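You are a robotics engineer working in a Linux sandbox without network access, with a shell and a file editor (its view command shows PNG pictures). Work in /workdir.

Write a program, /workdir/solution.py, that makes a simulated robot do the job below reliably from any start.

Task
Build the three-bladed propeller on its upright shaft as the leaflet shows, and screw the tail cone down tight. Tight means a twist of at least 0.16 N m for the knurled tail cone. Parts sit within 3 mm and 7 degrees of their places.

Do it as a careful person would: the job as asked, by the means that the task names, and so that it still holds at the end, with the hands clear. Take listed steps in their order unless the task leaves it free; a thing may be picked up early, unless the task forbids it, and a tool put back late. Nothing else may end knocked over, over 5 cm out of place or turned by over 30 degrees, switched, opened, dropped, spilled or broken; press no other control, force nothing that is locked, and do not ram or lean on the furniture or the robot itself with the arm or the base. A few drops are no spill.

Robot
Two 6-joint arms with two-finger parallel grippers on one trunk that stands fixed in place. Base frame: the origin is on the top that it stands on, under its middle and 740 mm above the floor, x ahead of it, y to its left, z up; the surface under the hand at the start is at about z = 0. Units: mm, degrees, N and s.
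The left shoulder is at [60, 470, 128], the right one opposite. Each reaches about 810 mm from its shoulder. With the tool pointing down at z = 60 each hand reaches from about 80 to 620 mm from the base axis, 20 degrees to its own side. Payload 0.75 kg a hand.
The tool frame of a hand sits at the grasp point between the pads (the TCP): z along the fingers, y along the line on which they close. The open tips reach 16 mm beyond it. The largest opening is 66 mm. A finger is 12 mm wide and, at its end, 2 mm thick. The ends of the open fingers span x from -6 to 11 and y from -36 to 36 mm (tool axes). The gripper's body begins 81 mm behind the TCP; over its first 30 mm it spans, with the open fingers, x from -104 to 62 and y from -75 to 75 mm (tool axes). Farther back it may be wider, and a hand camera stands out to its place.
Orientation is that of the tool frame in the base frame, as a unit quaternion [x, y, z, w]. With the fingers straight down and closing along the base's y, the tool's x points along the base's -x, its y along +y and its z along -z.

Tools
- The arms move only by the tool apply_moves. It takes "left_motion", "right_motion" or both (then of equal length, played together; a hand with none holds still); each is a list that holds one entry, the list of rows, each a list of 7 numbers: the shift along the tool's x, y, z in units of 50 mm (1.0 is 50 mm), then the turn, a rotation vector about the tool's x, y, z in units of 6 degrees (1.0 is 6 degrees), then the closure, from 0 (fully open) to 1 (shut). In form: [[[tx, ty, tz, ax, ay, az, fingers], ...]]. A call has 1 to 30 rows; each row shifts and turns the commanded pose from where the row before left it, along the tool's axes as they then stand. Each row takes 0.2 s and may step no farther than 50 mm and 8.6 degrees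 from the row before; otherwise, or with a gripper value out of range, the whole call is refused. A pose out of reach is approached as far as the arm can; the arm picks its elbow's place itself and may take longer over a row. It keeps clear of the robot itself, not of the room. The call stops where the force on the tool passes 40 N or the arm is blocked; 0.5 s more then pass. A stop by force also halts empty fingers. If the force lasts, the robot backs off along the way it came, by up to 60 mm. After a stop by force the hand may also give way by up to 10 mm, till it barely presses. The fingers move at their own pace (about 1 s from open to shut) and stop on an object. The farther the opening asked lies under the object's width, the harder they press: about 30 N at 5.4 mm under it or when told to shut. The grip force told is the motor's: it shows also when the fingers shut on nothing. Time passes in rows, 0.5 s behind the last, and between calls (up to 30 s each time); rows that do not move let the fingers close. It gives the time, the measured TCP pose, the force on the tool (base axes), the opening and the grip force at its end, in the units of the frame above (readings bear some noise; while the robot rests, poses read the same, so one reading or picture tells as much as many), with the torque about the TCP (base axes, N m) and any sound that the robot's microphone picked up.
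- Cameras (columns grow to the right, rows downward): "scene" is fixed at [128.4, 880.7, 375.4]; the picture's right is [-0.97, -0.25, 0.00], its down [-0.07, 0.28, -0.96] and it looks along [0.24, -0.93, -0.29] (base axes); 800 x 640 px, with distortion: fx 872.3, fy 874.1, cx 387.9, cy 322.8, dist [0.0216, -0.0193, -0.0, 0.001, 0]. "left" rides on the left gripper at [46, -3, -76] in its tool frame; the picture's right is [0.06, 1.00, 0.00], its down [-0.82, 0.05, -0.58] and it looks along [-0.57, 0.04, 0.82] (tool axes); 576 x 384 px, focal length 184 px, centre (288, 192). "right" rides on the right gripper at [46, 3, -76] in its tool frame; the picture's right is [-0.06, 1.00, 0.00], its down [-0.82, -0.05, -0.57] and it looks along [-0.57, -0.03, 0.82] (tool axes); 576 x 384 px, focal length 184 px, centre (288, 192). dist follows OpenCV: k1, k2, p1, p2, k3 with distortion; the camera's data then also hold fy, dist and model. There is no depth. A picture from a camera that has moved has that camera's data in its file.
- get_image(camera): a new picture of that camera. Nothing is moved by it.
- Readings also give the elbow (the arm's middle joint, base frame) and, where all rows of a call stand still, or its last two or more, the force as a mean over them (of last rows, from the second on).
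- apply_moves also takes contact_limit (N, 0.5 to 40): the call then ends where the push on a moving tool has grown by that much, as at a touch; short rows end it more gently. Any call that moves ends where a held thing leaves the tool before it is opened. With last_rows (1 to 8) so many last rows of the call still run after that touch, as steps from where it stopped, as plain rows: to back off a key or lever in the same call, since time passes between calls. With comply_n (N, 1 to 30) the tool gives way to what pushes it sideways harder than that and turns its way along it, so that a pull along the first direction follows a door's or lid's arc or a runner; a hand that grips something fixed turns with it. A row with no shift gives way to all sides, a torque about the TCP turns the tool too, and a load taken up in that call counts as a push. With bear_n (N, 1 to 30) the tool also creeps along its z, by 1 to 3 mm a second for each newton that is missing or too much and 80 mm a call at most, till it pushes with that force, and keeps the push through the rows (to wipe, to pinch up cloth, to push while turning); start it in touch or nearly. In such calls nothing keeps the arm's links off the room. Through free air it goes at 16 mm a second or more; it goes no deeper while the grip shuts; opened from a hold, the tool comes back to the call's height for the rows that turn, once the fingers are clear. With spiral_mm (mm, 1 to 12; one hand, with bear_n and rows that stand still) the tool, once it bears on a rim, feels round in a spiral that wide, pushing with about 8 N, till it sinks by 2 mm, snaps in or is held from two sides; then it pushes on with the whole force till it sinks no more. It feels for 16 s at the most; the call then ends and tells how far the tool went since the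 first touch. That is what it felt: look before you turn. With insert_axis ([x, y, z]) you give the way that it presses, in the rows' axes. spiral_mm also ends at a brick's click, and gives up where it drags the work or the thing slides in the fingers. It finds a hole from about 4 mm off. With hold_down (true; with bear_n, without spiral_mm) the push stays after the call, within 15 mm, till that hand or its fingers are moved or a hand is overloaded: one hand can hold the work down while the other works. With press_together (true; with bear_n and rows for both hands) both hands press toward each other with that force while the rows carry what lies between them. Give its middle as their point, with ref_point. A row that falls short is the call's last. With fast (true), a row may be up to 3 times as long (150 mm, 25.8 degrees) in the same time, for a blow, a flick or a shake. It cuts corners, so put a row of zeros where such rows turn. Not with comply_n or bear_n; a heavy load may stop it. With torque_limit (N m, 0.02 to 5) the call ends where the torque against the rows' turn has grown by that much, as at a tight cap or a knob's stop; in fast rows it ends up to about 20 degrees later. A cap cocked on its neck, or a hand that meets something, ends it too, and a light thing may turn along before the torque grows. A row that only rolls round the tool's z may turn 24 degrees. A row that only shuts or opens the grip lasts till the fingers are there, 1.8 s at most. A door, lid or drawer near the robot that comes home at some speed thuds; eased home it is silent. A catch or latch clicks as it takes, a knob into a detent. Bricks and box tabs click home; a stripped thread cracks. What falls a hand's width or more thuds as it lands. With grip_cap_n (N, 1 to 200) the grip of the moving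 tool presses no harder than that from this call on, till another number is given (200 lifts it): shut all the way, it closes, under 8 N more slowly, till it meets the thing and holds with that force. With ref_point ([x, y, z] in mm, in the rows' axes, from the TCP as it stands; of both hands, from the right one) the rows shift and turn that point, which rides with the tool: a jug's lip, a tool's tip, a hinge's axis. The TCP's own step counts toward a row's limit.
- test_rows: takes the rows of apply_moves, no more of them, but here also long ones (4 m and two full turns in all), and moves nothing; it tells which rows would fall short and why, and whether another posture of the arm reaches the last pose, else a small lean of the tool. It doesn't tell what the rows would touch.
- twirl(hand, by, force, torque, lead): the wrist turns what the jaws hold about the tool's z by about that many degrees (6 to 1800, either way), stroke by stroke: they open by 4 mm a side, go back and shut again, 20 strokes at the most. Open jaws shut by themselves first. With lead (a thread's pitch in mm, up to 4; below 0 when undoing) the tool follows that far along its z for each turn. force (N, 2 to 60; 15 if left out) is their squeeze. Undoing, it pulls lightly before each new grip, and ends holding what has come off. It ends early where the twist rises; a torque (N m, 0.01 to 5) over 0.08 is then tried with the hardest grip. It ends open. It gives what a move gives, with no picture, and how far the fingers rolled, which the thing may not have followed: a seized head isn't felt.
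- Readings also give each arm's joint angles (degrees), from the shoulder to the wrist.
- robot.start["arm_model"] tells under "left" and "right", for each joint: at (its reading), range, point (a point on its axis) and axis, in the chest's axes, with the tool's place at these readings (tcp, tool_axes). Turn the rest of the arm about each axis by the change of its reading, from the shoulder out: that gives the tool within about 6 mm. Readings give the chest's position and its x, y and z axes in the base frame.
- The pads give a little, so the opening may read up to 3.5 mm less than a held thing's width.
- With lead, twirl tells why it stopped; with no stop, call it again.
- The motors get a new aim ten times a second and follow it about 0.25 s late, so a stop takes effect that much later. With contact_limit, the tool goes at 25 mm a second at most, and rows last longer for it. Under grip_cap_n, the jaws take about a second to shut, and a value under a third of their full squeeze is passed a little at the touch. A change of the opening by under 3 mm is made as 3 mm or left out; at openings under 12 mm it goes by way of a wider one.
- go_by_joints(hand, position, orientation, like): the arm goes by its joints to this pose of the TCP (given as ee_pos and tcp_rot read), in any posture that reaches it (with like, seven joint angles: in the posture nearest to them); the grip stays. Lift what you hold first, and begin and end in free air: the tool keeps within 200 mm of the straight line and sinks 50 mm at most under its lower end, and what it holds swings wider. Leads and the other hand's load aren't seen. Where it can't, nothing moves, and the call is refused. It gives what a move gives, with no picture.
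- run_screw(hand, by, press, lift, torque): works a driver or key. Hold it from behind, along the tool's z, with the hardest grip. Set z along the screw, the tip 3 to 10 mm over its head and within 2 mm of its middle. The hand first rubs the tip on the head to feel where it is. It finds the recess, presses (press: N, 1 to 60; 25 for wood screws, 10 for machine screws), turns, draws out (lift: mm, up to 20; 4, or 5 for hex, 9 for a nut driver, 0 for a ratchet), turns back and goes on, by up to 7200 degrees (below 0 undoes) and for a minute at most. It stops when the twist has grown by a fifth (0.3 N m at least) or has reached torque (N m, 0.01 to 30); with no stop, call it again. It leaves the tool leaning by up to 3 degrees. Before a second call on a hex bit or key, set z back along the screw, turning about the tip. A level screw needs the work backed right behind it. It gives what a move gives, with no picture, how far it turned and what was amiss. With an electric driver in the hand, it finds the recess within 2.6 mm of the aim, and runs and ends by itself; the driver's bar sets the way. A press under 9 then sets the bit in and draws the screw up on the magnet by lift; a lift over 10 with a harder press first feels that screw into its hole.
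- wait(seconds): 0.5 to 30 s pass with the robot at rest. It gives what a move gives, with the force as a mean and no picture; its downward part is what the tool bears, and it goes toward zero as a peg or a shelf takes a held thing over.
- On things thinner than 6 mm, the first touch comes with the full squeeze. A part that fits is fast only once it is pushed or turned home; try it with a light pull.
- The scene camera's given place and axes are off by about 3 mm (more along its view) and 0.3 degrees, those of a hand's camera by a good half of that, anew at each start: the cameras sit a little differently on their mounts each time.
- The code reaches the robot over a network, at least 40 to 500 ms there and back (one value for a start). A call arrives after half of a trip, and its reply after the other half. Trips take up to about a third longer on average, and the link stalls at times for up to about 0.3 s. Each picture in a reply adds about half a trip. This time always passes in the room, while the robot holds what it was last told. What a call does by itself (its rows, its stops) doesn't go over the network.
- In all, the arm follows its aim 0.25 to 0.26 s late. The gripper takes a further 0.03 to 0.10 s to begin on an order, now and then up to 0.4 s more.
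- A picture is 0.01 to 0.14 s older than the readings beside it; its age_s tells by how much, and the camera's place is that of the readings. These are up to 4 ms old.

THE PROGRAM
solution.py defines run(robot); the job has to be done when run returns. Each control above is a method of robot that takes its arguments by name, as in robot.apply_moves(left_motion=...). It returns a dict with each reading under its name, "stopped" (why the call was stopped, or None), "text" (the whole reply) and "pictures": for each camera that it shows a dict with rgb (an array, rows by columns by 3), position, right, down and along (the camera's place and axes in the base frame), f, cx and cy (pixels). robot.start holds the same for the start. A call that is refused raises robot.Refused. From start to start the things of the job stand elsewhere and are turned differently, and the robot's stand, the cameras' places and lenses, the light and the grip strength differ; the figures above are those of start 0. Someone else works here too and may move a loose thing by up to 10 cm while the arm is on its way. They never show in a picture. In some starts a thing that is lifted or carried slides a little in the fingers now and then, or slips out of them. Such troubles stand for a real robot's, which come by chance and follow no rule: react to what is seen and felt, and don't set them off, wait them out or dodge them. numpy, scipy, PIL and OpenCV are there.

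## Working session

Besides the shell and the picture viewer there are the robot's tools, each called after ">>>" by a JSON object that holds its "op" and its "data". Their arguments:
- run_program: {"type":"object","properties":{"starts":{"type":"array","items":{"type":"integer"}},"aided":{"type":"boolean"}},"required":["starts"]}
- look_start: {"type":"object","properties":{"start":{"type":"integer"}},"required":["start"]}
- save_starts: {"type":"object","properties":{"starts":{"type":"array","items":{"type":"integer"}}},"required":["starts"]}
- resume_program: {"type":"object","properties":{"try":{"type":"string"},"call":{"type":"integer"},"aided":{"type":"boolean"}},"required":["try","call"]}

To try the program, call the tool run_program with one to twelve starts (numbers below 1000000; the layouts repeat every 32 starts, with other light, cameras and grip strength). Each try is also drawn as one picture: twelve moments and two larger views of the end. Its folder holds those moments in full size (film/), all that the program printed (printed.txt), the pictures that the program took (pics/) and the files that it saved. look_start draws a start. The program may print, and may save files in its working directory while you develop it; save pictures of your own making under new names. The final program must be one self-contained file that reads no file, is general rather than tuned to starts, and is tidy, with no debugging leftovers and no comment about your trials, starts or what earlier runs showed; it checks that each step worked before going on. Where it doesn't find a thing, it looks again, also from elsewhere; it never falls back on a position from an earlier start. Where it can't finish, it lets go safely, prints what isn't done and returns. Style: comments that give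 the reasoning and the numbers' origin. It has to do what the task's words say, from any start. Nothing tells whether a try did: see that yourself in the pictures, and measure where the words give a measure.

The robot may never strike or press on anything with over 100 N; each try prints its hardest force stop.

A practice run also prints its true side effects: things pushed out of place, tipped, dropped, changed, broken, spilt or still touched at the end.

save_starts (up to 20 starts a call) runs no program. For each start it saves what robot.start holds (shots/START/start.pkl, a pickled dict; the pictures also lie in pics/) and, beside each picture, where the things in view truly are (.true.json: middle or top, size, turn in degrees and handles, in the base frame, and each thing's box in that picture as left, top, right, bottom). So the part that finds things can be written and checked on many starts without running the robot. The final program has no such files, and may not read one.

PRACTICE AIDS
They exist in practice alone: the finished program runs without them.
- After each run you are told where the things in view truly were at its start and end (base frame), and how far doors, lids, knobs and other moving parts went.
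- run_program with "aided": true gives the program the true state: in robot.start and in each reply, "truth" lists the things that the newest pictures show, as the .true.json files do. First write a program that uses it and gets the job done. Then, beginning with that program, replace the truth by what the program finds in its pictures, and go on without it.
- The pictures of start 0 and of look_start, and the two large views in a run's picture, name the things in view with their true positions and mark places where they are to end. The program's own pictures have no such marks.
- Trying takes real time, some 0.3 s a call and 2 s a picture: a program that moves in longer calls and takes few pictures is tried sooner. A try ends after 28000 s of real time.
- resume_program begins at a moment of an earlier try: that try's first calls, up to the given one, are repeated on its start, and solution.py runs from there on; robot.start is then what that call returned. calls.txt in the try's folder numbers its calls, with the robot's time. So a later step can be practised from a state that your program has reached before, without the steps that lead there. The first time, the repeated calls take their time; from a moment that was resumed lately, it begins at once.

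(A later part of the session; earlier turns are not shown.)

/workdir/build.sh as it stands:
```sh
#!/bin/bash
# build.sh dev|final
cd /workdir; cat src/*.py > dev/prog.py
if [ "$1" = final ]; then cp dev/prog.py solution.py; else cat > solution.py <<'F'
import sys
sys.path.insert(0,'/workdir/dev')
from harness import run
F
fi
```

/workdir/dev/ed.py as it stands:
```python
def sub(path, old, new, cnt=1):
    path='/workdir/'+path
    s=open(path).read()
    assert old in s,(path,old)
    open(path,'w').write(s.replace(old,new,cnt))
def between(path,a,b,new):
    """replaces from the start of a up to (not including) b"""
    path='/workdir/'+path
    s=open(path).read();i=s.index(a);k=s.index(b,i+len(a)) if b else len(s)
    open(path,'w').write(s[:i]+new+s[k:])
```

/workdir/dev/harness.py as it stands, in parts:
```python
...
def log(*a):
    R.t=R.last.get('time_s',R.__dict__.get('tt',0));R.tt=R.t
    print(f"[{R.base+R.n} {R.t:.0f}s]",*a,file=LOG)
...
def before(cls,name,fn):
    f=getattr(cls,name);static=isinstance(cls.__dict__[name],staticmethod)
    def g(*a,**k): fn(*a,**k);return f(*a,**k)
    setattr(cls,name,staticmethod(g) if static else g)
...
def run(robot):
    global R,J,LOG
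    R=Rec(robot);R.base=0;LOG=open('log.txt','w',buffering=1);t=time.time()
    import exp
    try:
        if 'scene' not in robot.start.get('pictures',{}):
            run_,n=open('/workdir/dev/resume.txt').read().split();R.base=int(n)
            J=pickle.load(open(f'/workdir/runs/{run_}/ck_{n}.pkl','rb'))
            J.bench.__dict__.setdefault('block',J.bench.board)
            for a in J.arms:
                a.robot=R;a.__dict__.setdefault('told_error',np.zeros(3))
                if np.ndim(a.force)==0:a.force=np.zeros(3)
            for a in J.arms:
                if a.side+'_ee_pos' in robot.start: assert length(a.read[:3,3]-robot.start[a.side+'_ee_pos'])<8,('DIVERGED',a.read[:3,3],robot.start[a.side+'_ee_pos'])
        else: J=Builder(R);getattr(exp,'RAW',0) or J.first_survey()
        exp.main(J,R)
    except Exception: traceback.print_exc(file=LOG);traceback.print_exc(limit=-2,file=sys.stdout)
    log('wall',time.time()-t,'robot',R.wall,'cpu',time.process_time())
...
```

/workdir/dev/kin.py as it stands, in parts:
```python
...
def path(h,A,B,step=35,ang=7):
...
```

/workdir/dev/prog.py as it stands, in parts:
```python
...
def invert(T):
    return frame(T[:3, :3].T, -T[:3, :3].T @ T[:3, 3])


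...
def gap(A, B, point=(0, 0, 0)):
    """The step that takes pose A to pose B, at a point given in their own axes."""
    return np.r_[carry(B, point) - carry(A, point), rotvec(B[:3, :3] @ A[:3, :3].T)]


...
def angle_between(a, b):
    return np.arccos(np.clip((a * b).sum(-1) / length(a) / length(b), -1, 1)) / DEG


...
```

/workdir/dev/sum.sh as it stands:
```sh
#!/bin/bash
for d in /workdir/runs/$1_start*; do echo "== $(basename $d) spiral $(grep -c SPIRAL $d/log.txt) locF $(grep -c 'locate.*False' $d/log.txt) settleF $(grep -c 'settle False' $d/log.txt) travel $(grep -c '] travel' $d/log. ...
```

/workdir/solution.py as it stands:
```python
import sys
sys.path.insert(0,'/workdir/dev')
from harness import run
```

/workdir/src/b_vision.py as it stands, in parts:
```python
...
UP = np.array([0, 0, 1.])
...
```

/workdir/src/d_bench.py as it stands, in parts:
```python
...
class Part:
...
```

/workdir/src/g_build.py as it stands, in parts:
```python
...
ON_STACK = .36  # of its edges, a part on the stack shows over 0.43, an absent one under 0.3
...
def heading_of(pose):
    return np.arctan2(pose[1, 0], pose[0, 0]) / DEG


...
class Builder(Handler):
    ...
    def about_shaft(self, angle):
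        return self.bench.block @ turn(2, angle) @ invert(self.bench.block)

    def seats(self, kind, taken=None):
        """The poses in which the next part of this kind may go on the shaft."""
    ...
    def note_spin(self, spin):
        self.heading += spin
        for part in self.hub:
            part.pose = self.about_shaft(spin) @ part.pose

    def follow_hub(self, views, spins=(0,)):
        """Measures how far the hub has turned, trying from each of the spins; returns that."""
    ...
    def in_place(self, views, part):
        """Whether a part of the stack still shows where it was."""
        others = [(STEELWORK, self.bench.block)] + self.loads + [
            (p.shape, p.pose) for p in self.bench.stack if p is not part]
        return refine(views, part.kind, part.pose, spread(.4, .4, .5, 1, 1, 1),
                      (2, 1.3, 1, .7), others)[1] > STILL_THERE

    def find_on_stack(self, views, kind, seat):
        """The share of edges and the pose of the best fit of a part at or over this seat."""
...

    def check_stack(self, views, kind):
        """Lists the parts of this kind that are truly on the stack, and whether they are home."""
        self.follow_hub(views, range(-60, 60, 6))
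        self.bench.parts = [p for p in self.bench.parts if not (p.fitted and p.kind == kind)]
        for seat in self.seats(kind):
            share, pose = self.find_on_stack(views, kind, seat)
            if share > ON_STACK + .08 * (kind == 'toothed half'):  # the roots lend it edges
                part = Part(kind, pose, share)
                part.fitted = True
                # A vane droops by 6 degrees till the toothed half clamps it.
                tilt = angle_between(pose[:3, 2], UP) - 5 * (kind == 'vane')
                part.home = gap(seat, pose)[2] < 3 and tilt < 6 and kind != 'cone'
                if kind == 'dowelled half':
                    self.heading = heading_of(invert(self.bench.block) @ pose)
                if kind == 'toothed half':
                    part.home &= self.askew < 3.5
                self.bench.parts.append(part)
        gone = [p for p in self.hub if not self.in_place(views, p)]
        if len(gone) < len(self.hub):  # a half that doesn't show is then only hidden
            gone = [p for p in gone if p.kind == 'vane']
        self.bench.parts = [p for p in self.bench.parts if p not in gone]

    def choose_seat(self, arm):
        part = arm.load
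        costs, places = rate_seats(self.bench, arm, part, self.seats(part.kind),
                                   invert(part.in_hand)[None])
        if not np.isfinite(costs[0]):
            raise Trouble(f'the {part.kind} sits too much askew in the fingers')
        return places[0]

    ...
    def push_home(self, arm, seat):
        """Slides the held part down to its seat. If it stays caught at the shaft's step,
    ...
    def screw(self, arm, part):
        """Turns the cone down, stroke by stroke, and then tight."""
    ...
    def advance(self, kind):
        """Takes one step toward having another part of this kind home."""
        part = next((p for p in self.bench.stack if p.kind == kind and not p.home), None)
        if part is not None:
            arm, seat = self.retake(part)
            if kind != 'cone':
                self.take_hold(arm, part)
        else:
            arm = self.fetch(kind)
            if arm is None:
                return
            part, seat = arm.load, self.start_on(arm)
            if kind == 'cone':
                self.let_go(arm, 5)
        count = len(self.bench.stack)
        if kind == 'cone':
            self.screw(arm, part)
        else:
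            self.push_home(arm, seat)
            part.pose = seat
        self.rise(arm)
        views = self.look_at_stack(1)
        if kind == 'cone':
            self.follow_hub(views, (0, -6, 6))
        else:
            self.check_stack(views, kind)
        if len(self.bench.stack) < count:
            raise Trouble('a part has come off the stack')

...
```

View /workdir/pics/v.png

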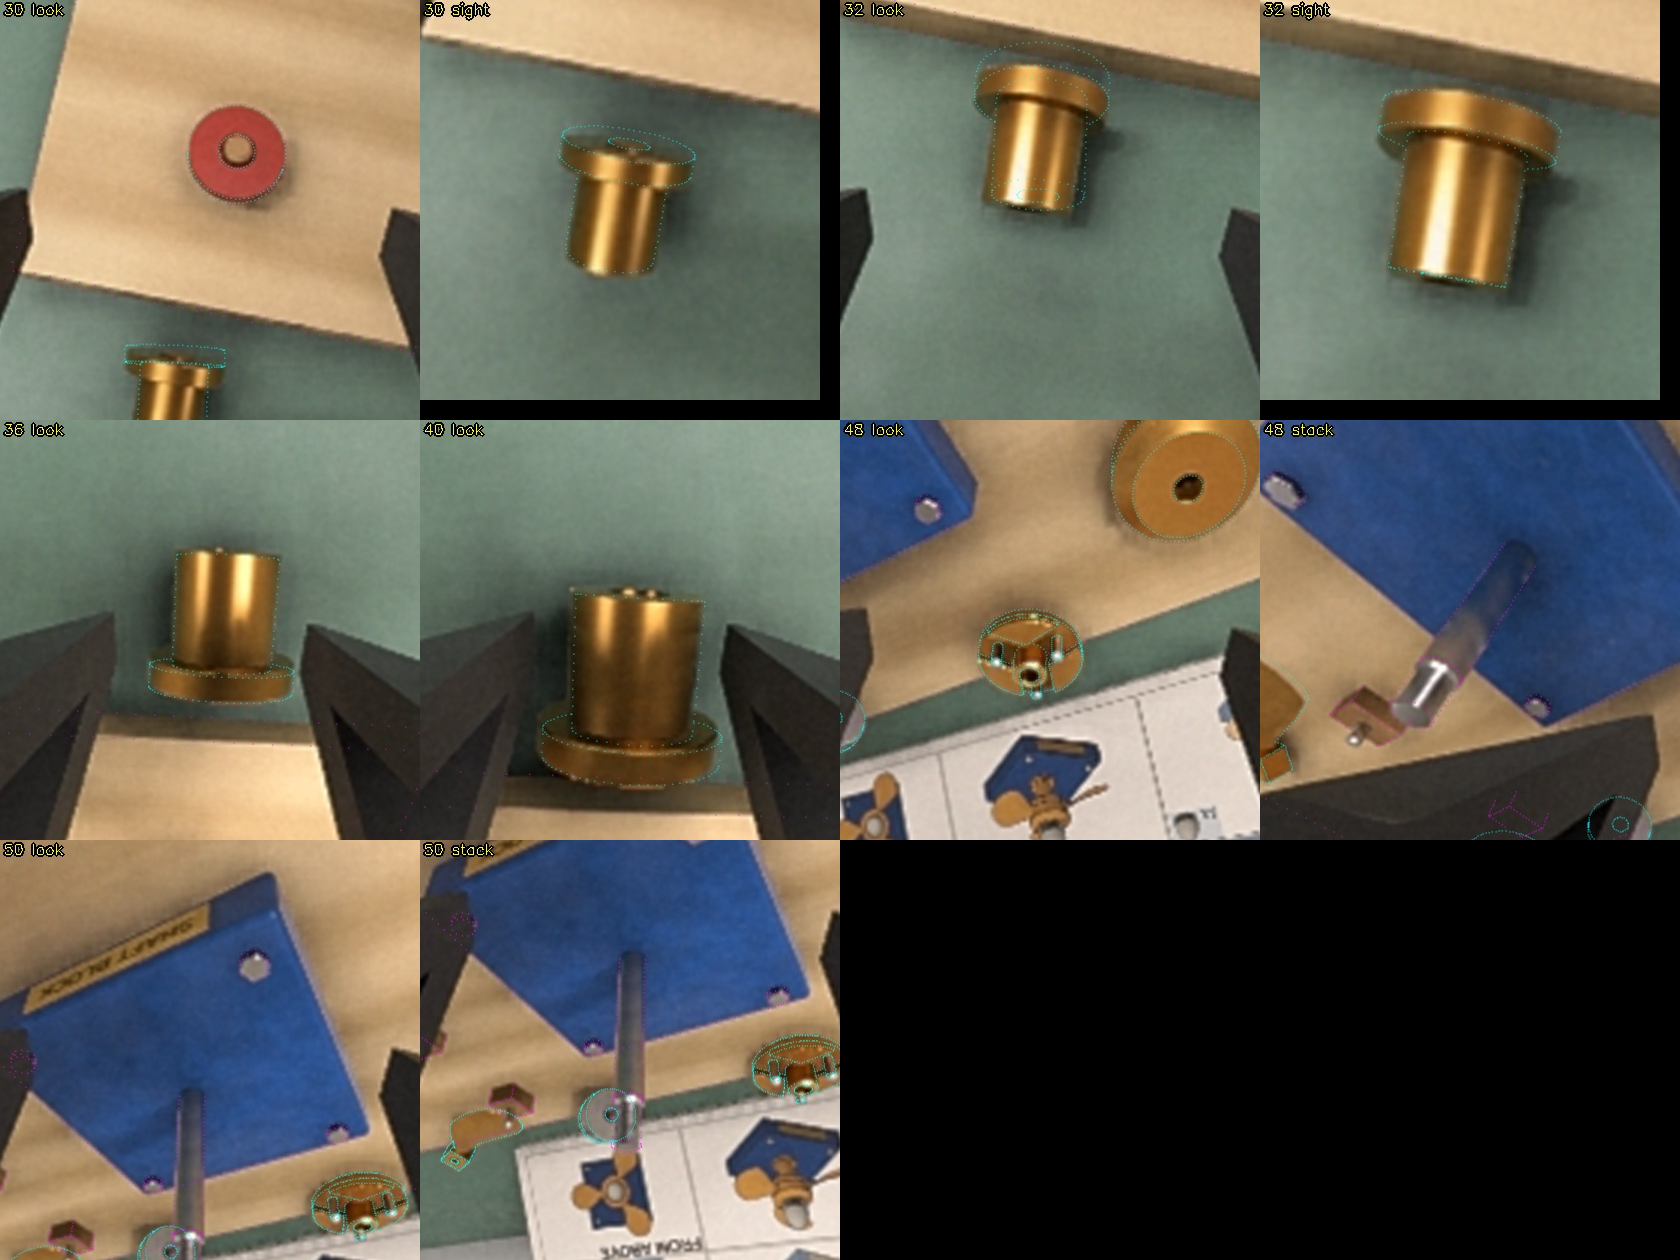

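```bash
cd /workdir; cat > /tmp/e.py <<'E'
import sys;sys.path.insert(0,'/workdir/dev')
from ed import *
between('src/g_build.py','    def check_stack(','    def choose_seat(','''    def check_stack(self, views, kind):
        """Lists the parts of this kind that are truly on the stack, and whether they are home."""
        self.follow_hub(views, range(-60, 60, 6))
        self.bench.parts = [p for p in self.bench.parts if not (p.fitted and p.kind == kind)]
        found, swings = [], []
        for seat in self.seats(kind):
            share, pose = self.find_on_stack(views, kind, seat)
            if share > ON_STACK + .08 * (kind == 'toothed half'):  # the roots lend it edges
                part = Part(kind, pose, share)
                part.fitted = True
                # A vane droops by 6 degrees till the toothed half clamps it.
                tilt = angle_between(pose[:3, 2], UP) - 5 * (kind == 'vane')
                part.home = gap(seat, pose)[2] < 3 and tilt < 6 and kind != 'cone'
                if kind == 'dowelled half':
                    self.heading = heading_of(invert(self.bench.block) @ pose)
                if kind == 'vane' and part.home:
                    swings.append(gap(seat, pose)[5])
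                if kind == 'toothed half':
                    part.home &= self.askew < 3.5
                found.append(part)
        if swings:  # between its sectors a root has 3 degrees of play; the rest is the hub's
            self.note_spin((sum(swings) - np.clip(sum(swings), -3, 3)) / len(swings))
        self.bench.parts += found
        gone = [p for p in self.hub if not self.in_place(views, p)]
        if len(gone) < len(self.hub):  # a half that doesn't show is then only hidden
            gone = [p for p in gone if p.kind == 'vane']
        self.bench.parts = [p for p in self.bench.parts if p not in gone]

''')
sub('src/g_build.py','''        count = len(self.bench.stack)
        if kind == 'cone':
            self.screw(arm, part)
        else:
            self.push_home(arm, seat)
            part.pose = seat
''','''        count, heading = len(self.bench.stack), self.heading
        if kind == 'cone':
            self.screw(arm, part)
        else:
            self.push_home(arm, seat)
            part.pose = self.about_shaft(self.heading - heading) @ seat
''')
E
python3 /tmp/e.py; ./build.sh dev; cat >> dev/harness.py <<'E'
def nspin(j,s):
    if sys._getframe(2).f_code.co_name=='check_stack' and s: log(f'ANCHOR {s:.1f}')
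before(Builder,'note_spin',nspin)
E
sed -i 's/TROUBLE|LOWER/TROUBLE|ANCHOR|LOWER/' dev/sum.sh; cat src/b_vision.py | sed -n 150,345p; cat src/d_bench.py
```

```text
        crest = (peak >= before) & (peak > after)
        bend = np.minimum(before - 2 * peak + after, -1e-9)
        offset = steps[1:-1] + np.where(crest, .25 * (before - after) / bend, 0)
        # A step of 2.5 % a pixel is about what grain and shading give by themselves.
        s = np.maximum(peak - 1.5 * askew[:, 1:-1], 0)
        strength = crest * s * s / (s * s + .025 ** 2) * (.5 + np.minimum(s, .3) / .3)
        for name, side in zip(self.sides or (), (-2, 2)):
            strength = strength * sample(view.colour(name), line[:, 1:-1] + side * across)
        weight = shape.weight[index] * np.minimum(1, 10 * span * local[:, 2] / view.focal)
        return points, pull, weight, offset, strength


def fit(targets, about, prior, blurs=(4, 2.5, 1.5, 1, .7)):
    """Finds the one step about a point that lays all targets on the pictures' edges.

    Each edge sample is drawn to the picture edges near it, within a blur (pixels) that
    narrows in turn. prior is the step's covariance. Returns the step, the share of the
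    edges that found a match, and the information that the pictures gave.
    """
    step, stiffness = np.zeros(6), np.linalg.inv(prior)
    for blur in blurs:
        probes = [t.probe(nudge(t.pose, step, about), np.ceil(2.2 * blur)) for t in targets]
        if not any(probes):
            return step, 0., np.zeros((6, 6))
        points, pull, weight, offset, strength = map(np.concatenate,
                                                     zip(*filter(None, probes)))
        jacobian = np.c_[pull, np.cross(points - about - step[:3], pull) * DEG]
        change = np.zeros(6)
        for _ in range(4):
            miss = offset - (jacobian @ change)[:, None]
            match = strength * np.exp(-miss * miss / (2 * blur * blur))
            total = match.sum(1)
            found = weight * total / (total + .15)
            weighted = jacobian.T * found / (2 * blur) ** 2
            information = weighted @ jacobian
            force = weighted @ ((match * miss).sum(1) / (total + 1e-9))
            change += np.linalg.solve(information + stiffness,
                                      force - stiffness @ (step + change))
        turned = Rotation.from_rotvec(change[3:] * DEG) * Rotation.from_rotvec(step[3:] * DEG)
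        step = np.r_[step[:3] + change[:3], turned.as_rotvec() / DEG]
    return step, found.sum() / weight.sum(), information


def refine(views, kind, pose, prior, blurs=(4, 2.5, 1.5, 1, .7), blockers=()):
    """A part's pose after fitting it to the views, and the share of its edges matched."""
    shape = SHAPES[kind]
    about = carry(pose, shape.middle)
    targets = [Target(view, shape, pose, blockers=blockers) for view in views]
    step, share, _ = fit(targets, about, prior, blurs)
    return nudge(pose, step, about), share


def overlap(views, kind, pose):
    """How well the part's silhouette agrees with the colours in and just around it."""
    agree = total = 1e-9
    for view in views:
        inside = view.silhouette(SHAPES[kind].solids, pose) & view.free
        if inside.any():
            width = int(np.sqrt(inside.sum()) / 5) + 1
            around = cv2.dilate(inside, np.ones((2 * width + 1,) * 2, np.uint8)) > inside
            evidence = view.evidence(kind)
            agree += evidence[inside > 0].sum() - np.maximum(evidence[around], 0).sum()
            total += inside.sum()
    return agree / total if total > 1 else 0.


# The tilts in which the turned parts come to rest, free or leaning on an edge, each with
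# the lead in score that it needs to be believed.
HALF_TILTS = {0: 0, 22: 0, 158: .15, 180: .1}
TILTS = {'bearing': {0: 0, 28: 0, 103: 0, 180: .05}, 'washer': {0: 0, 22: 0},
         'dowelled half': HALF_TILTS, 'toothed half': HALF_TILTS,
         'cone': {0: 0, 90: .05, 107: 0}}
# Scores under these mean that the part is not there; an empty place gives less than 0.
CONVINCING = {kind: .55 for kind in SHAPES} | {'cone': .3}
UP = np.array([0, 0, 1.])


def attitudes(kind):
    """Families of rough ways in which a part may lie, some 15 to 30 degrees apart."""
    if kind == 'vane':
        return [turn(2, np.arange(0, 360, 15)) @ turn(1, pitch) @ turn(0, roll)
                for pitch, roll in ((9, -16), (5, 5), (0, -48), (22, -10), (-15, -25),
                                    (0, 55), (0, 95))]
    return [turn(2, np.arange(0, 360, 15 if 45 < tilt < 135 else 30 if tilt % 180 else 360))
            @ turn(1, tilt) for tilt in TILTS[kind]]


def merit(views, kind, pose, share, let_down):
    """A pose's score: near 1 for a brass part that is there, 0.5 to 0.9 for the cone."""
    tilt = angle_between(pose[:3, 2], UP)
    oddity = min((lead + .15 * ramp(abs(tilt - usual), 5, 25)
                  for usual, lead in TILTS.get(kind, {}).items()), default=0)
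    afloat = abs(pose[2, 3] - let_down(kind, pose)[2, 3])
    return share + .5 * overlap(views, kind, pose) - oddity - .2 * ramp(afloat, 2, 12)


def stencil(view, shape, pose, centre, half):
    """The shape's silhouette and the direction of its edges, to be laid over a view's
    evidence and grain. An edge counts as much as a strip of colour 9 mm wide."""
    image = np.zeros((2 * half + 1, 2 * half + 1, 3), np.float32)
    image[..., 0] = view.silhouette(shape.solids, pose, centre - half, image.shape[:2])
    index = shape.edges(carry(invert(pose), view.eye), False)
    pixels = view.project(carry(pose, shape.point[index]))
    along = view.project(carry(pose, shape.point[index] + shape.tangent[index])) - pixels
    twice = 2 * np.arctan2(along[:, 1], along[:, 0])
    weight = 9 * shape.weight[index] * length(along) * view.focal / view.depth(pose[:3, 3])
    x, y = np.int32(pixels - centre + half + .5).clip(0, 2 * half).T
    np.add.at(image[..., 1:], (y, x), weight[:, None] * np.c_[np.cos(twice), np.sin(twice)])
    return image


def recognise(views, kind, spot, let_down, reach=22):
    """The best score and pose for a part of this kind within reach of a spot.

    Stencils of all attitudes are slid over the first view, and let_down rests each pose
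    on what lies under it. The best few are then fitted to the edges in all views.
    """
    shape, view = SHAPES[kind], views[0]
    scale = view.focal / view.depth(spot)
    half = int(1.5 * scale * length(shape.hull - shape.middle).max()) + 2
    slack = int(reach * scale)
    centre = view.project(spot).round()
    scene = np.pad(np.dstack([view.evidence(kind), view.grain()]), ((400,), (400,), (0,)))
    scene = cv2.getRectSubPix(scene, (2 * (half + slack) + 1,) * 2, tuple(centre + 400))

    def guess(attitude):
        pose = let_down(kind, shift(*spot - carry(attitude, shape.middle)) @ attitude)
        middle = carry(pose, shape.middle)
        match = cv2.matchTemplate(scene, stencil(view, shape, pose, view.project(middle), half),
                                  cv2.TM_CCORR)
        _, score, _, at = cv2.minMaxLoc(match)
        for _ in range(2):
            step = view.on_level(centre + at - slack, middle[2]) - middle
            pose = let_down(kind, shift(*step) @ pose)
            middle = carry(pose, shape.middle)
        return score, pose

    def fitted(pose, blurs):
        prior = spread(4, 4, 1.5, 5, 5, 12) if kind == 'cone' else spread(4, 4, 3, 12, 12, 12)
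        pose, share = refine(views, kind, pose, prior, blurs)
        return merit(views, kind, pose, share, let_down), pose

    # The cone's outline is too faint for its stencil alone to tell which way it points.
    each, in_all = (12, 24) if kind == 'cone' else (3, 9)
    guesses = [g for family in attitudes(kind) for g in top_few(each, map(guess, family))]
    results = []
    for _, pose in top_few(3, (fitted(pose, (3, 2, 1.3)) for _, pose in top_few(in_all, guesses))):
        if 'half' in kind:  # a silhouette doesn't tell where the channels point
            pose = best_of(fitted(pose @ turn(2, spin), (2, 1.3)) for spin in range(0, 120, 15))[1]
        results.append(fitted(pose, (2, 1.3, 1, .7)))
    return best_of(results)


def find_in_hand(view, kind, anchor, grip_point, up, pressed, blockers):
    """The pose of a pinched part in tool axes, the share of its edges matched, and the
    anchor for the next time. Fits start from that, lest their small errors add up.

    Between the pads the part can slide along x and z and pivot about y. All of that is
    tried against the picture's grain; the anchor moves only for a clearly better match.
    A part that has just been pressed down on something can only have slid up.
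    """
    shape, grain = SHAPES[kind], view.grain()
    pads = carry(anchor, grip_point)
    slides = np.stack(np.mgrid[-8:8.1:.8, :1, -8:12.1:1.], -1).reshape(-1, 3)
    guesses = []
    for pivot in range(-60, 61, 6):
        turned = nudge(anchor, np.array([0, 0, 0, 0, pivot, 0.]), pads)
        index = shape.edges(carry(invert(turned), view.eye), False)
        points = carry(turned, shape.point[index])
        along = (view.project(carry(turned, shape.point[index] + shape.tangent[index]))
                 - view.project(points))
        twice = 2 * np.arctan2(along[:, 1], along[:, 0])
        weight = shape.weight[index] * length(along)
        found = sample(grain, view.project(points + slides[:, None]))
        scores = (found * np.c_[np.cos(twice), np.sin(twice)]).sum(-1) @ weight / weight.sum()
        guesses.append((scores.max(), shift(*slides[scores.argmax()]) @ turned))
    # Only the part's apparent size tells its distance from the camera, and sheen or brass
    # behind it can put that off by several mm. It helps that weight and pushes act vertically.
    prior = spread(.5, .4, .5, 2, 2.5, 2)
    prior[:3, :3] += np.outer(up * (1, 0, 1), up * (1, 0, 1)) * 1.2 ** 2
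    results = []
    for guess in [anchor] + [guess for _, guess in top_few(6, guesses)]:
        pose, share = refine([view], kind, guess, prior, (2.5, 1.5, 1, .7), blockers)
        step = gap(anchor, pose, grip_point)
        doubt = (.03 + .05 * ramp(length(step[:3]), 2, 8) + .2 * ramp(length(step[3:]), 5, 40)
                 + .1 * ramp(length(np.cross(step[:3], up)), 1, 4)
                 + .5 * pressed * ramp(step[:3] @ up, -1, -3))
        score = share + .3 * overlap([view], kind, pose)
        if guess is anchor:
            results.append((score, pose, share, anchor))
        elif carry(pose, grip_point)[2] < TIP + 6:  # farther out the pads would have lost it
            results.append((score - doubt, pose, share,
                            nudge(anchor, step * (1, 0, 1, 0, 1, 0), pads)))
    return best_of(results)[1:]


# ---------------------------------------------------------------------- the work place

class Part:
    def __init__(self, kind, pose, score=0.):
        self.kind, self.pose, self.score = kind, pose, score
        self.fitted = False  # on the shaft or a dowel
        self.home = False  # seen to sit there as it should
        self.in_hand = None  # its pose in the tool's axes while it is held
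        self.anchor = None  # the same, as it was when taken or after its last slide
        self.mishaps = []  # the arm and its pose at each pick that failed

    @property
    def shape(self):
        return SHAPES[self.kind]

    @property
    def middle(self):
        return carry(self.pose, self.shape.middle)


def rim(xs, ys, heights):
    corners = box(xs, ys, (0,))[[0, 1, 3, 2]]
    line = np.vstack([np.linspace(a, b, int(length(b - a) / 4))
                      for a, b in zip(corners, np.roll(corners, 1, 0))])
    return np.vstack([line + (0, 0, z) for z in heights])


BOARD_EDGE = rim(BOARD_X, BOARD_Y, (BOARD_TOP,))
BLOCK_POINTS = np.vstack([rim(*[(-BLOCK_HALF, BLOCK_HALF)] * 2, (BLOCK_TOP, 25)),
                          STEELWORK.skin()])
STAND_POINTS = STANDS.skin(3)
# The trunk and the pedestals of the arms, as far out as test_rows keeps a hand from them.
ROBOT_POINTS = np.vstack([
    lathe([(60, 10), (60, 30), (60, 50), (50, 70), (45, 90), (40, 110), (30, 140)], 40),
    *(lathe([(118, 10), (118, 35), (112, 60), (100, 85), (82, 105), (70, 130), (70, 170)],
            48, at[:2]) for at in SHOULDERS.values())])
HAND_PLANES = np.array([np.resize(planes_of(solid), (12, 4))
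                        for solid in (*finger_solids(0), *BODY)])
AROUND_BLOCK = Shape([box(*[(-BLOCK_HALF - 10, BLOCK_HALF + 10)] * 2, (0, BLOCK_TOP + 4))],
                     step=50)
SILL = 592  # from the board's middle, as it is first found, to the window sill on the right


class Bench:
    """What is known of the table: the board, the block, the leaflet and the parts."""

    def __init__(self):
        # Until they are seen: where they would be most in the way.
        self.board = self.block = shift(300, 80)
        self.sill = 80 - SILL
        self.leaflet = np.array([0, 460.])  # its foot is at x = slope * y + offset
        self.parts = []

    @property
    def stack(self):
        return [part for part in self.parts if part.fitted]

    def ground(self, points, inset=0, stands=False):
        """The height of what is fixed under each point."""
        x, y, _ = np.moveaxis(carry(invert(self.board), points), -1, 0)
        tops = [(BOARD_TOP, np.maximum(abs(x - np.mean(BOARD_X)) - np.ptp(BOARD_X) / 2,
                                       abs(y) - BOARD_Y[1])),
                (BLOCK_TOP, abs(carry(invert(self.block), points)[..., :2]).max(-1) - BLOCK_HALF)]
        if stands:
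            tops += [(24, np.maximum(abs(x - px) - 11, abs(y - py) - 9)) for px, py in PEGS]
            tops += [(18, np.hypot(x - RING[0], y - RING[1]) - 18),
                     (20, np.hypot(x - WASHER_POST[0], y - WASHER_POST[1]) - 8)]
        return np.max([top * (outside < -inset) for top, outside in tops], 0)

    def before_leaflet(self, points):
        """The distance of each point in front of the leaflet's face."""
        x, y, z = np.moveaxis(points, -1, 0)
        return (np.polyval(self.leaflet, y) + z * LEAFLET_RUN / LEAFLET_TOP - x) * .89

    def let_down(self, kind, pose):
        """The pose lowered or raised till the part touches what is under it."""
        points = carry(pose, SKINS[kind][::3])
        return shift(z=(self.ground(points, 1.5, True) - points[:, 2]).max()) @ pose

    def obstacles(self, but=(), rims=True):
        """Points on everything that stands up from the flat tops."""
        return np.vstack([carry(self.block, BLOCK_POINTS), carry(self.board, STAND_POINTS),
                          ROBOT_POINTS, *[carry(self.board, BOARD_EDGE)] * rims,
                          *(carry(p.pose, SKINS[p.kind]) for p in self.parts
                            if p not in but and p.in_hand is None)])

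    def headroom(self, poses, half):
        """The hand's clearance from the flat tops and the leaflet. A fingertip that
        grazes a top does no harm on an arm this soft, so that counts 3 mm more."""
        corners = carry(poses, np.vstack([*both(finger_solids(half)), *BODY]))
        return np.minimum(corners[..., 2] - self.ground(corners) + 3,
                          self.before_leaflet(corners) - 2).min(-1)

    @staticmethod
    def elbowroom(pose, half, points):
        """The hand's clearance from these points, up to 30 mm."""
        local = carry(invert(pose), points)
        local[:, 1] = abs(local[:, 1])
        local = local[(local[:, 2] < 46) & (local[:, 1] < 110) & (abs(local[:, 0] + 30) < 130)]
        planes = HAND_PLANES.copy()
        planes[:2, :, 3] -= planes[:2, :, 1] * half
        return (planes[..., :3] @ local.T + planes[..., 3:]).max(1).min(initial=30)

    def room(self, poses, half, points):
        return np.minimum(self.headroom(poses, half),
                          [self.elbowroom(pose, half, points) for pose in poses])

    def strain(self, arm, joints):
        """A cost that grows toward the ends of the joints' ranges; infinite beyond them."""
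        waist, shoulder, elbow, twist, pitch, roll = np.moveaxis(joints, -1, 0)
        base = SHOULDERS[arm.side]
        # A nearly straight elbow loses its hold on the reach, a straight wrist on the roll.
        cost = (ramp(elbow, 50, 24) ** 2 * 12 + ramp(elbow, 140, 165) ** 2 * 6
                + ramp(pitch, 108, 122) ** 2 * 4 + ramp(pitch, 35, 15) ** 2 * 4
                + ramp(abs(roll), 150, 169) ** 2 * 4 + (twist / 70) ** 2)
        valid = ((24 < elbow) & (elbow < 165) & (15 < pitch) & (pitch < 122)
                 & (abs(roll) < 169) & (abs(twist) < 110) & (shoulder < 65))
        valid &= (length((joints[..., None, :] - arm.barred) / (10, 10, 6, 20, 15, 40)) > 1).all(-1)
        # The robot refuses to bring the forearm within some 100 mm of its trunk.
        reach = length((links(arm.side, joints)[3, ..., :3, 3] - base)[..., :2])
        way = np.stack([np.cos(waist * DEG), np.sin(waist * DEG)], -1)
        nearest = np.clip(-way @ base[:2], 0, reach)
        valid &= length(base[:2] + way * nearest[..., None]) > 110
        if arm.side == 'right':  # leaning back swings the upper arm's top toward the sill
            lean = UPPER_ARM[2] * np.sin(shoulder * DEG) - 25
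            valid &= base[1] + lean * np.sin(waist * DEG) - 40 * np.cos(waist * DEG) > self.sill
        return np.where(valid, cost, np.inf)

    def landmarks(self, view):
        """The big shapes to be sought in a view; the two plainest come first."""
        block = [(BLOCK, self.block)]
        return [Target(view, BOARD, self.board, ('wood', 'green'), block),
                Target(view, BLOCK, self.block, ('blue', 'not blue'), [(STEELWORK, self.block)]),
                Target(view, STEELWORK, self.block, ('not blue', 'blue')),
                Target(view, STANDS, self.board, None, block),
                Target(view, BOARD_RIM, self.board, None, block)]

    @staticmethod
    def find_block(views):
        """The rough pose of the one blue square of the block's size; None if there is none."""
        grid = np.stack(np.mgrid[60:560:4, -400:400:4, BLOCK_TOP:BLOCK_TOP + 1], -1)[:, :, 0]
        blue = cv2.blur(mosaic(views, 'blue', grid), (28, 28))
        if blue.max() < .35:  # the propeller hides up to half of it
            return None
        return shift(*grid[blue > blue.max() - .02].mean(0)[:2])

    def move_block(self, pose):
        for part in self.stack:
            part.pose = pose @ invert(self.block) @ part.pose
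        self.block = pose

    def follow_block(self, view):
        """The block stands loose on the board, and a hand on the shaft can shove it. So the
        view is laid on the board alone, to see whether the block then shows elsewhere."""
        outline, block, steelwork, *fixtures = self.landmarks(view)
        about, blurs = self.block[:3, 3], (6, 4, 2.5, 1.5, 1, .7)
        prior, shove = spread(2, 2, 1.5, .4, .4, .4), spread(4, 4, 0, 0, 0, 3)
        step, _, information = fit([outline, *fixtures], about, prior, blurs)
        doubt = np.linalg.inv(information + np.linalg.inv(prior)) + Drift.PLAY
        block.pose = steelwork.pose = nudge(self.block, step)
        step, share, _ = fit([block, steelwork], about, doubt + shove, blurs)
        step = shove @ np.linalg.solve(doubt + shove, step)
        # Mere misfits reach 7 times their doubt; a shove of 2 mm and 2 degrees gives 16.
        if share > .4 and step @ np.linalg.solve(doubt, step) > 10 ** 2:
            self.move_block(nudge(self.block, step))

    def follow_board(self, views):
        """Finds the block wherever it is now, and whether the board has gone along."""
        rough = self.find_block(views)
        if rough is None:
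            raise Trouble('the blue block is not to be seen')

        def fitted(shape, pose, *sides):
            step, share, _ = fit([Target(view, shape, pose, sides) for view in views], pose[:3, 3],
                                 spread(10, 10, .01, .01, .01, 5), (9, 6, 4, 2.5, 1.5, 1))
            return share, nudge(pose, step)

        block = best_of(fitted(BLOCK, rough @ turn(2, heading), 'blue', 'not blue')
                        for heading in range(-30, 31, 10))[1]
        board = best_of(fitted(BOARD, pose, 'wood', 'green')
                        for pose in (self.board, block @ invert(self.block) @ self.board))[1]
        for part in self.parts:
            if not part.fitted and self.ground(part.middle) > 0:
                part.pose = board @ invert(self.board) @ part.pose
        self.board = board
        self.move_block(block)

    def stray_area(self, view):
        """The area (square mm) that tells that the board has been moved: blue beside the
        block, and the green table where the board should be."""
        grid = np.stack(np.mgrid[-200:201:4, -268:269:4, BOARD_TOP:BOARD_TOP + 1], -1)
        points = carry(self.board, grid.reshape(-1, 3))
        rays = view.eye - points
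        # Far or slanting rays would strike too far from where they seem to.
        points = points[view.shows(points) & (length(rays) < np.minimum(350, 2.4 * rays[:, 2]))]
        if not len(points):
            return 0
        back, pixels = invert(self.block), view.project(points)
        beside = ~AROUND_BLOCK.hides(carry(back, points), carry(back, view.eye))
        blue = (sample(view.colour('blue'), pixels) > .8) & beside
        green = (sample(view.colour('green'), pixels) > .8) & (self.ground(points, 10) > 0)
        return 16 * (blue | green).sum()

    def find_leaflet(self, views):
        """Fits a line to the foot of the leaflet, where white paper begins."""
        x, y = self.board[:2, 3]
        grid = np.stack(np.mgrid[x + 155:x + 300:2, y - 280:y + 340:10, 0:1], -1)[:, :, 0]
        paper = cv2.blur(mosaic(views, 'steel', grid), (1, 7)) > .5
        foot = grid[paper.argmax(0), np.arange(paper.shape[1])][paper.sum(0) > 12]
        if len(foot) > 10:
            slopes = np.tan(np.arange(-12, 12.1, .5) * DEG)
            offsets = foot[:, 0] - np.outer(slopes, foot[:, 1])
            middles = np.median(offsets, 1)
            best = np.minimum(abs(offsets - middles[:, None]), 5).sum(1).argmin()
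            self.leaflet = np.array([slopes[best], middles[best] - 1])

    def cover_leaflet(self, view):
        """Masks the leaflet, whose drawings have the parts' colours."""
        pixels = np.stack(np.meshgrid(*map(np.arange, view.free.shape[::-1])), -1)
        view.free &= self.before_leaflet(view.on_level(pixels, 0)) > 0


def mosaic(views, colour, grid):
    """A colour's share at each point of a level grid, as a mean over the views."""
    total, weight = 0, 1e-6
    for view in views:
        pixels, depth = view.project(grid), view.depth(grid)
        share = sample(view.free, pixels) * (depth > 50) * (300 / length(grid - view.eye)) ** 4
        total, weight = total + share * sample(view.colour(colour), pixels), weight + share
    return np.float32(total / weight)
```

```bash
cd /workdir
./build.sh dev
```

```text
(no output)
```

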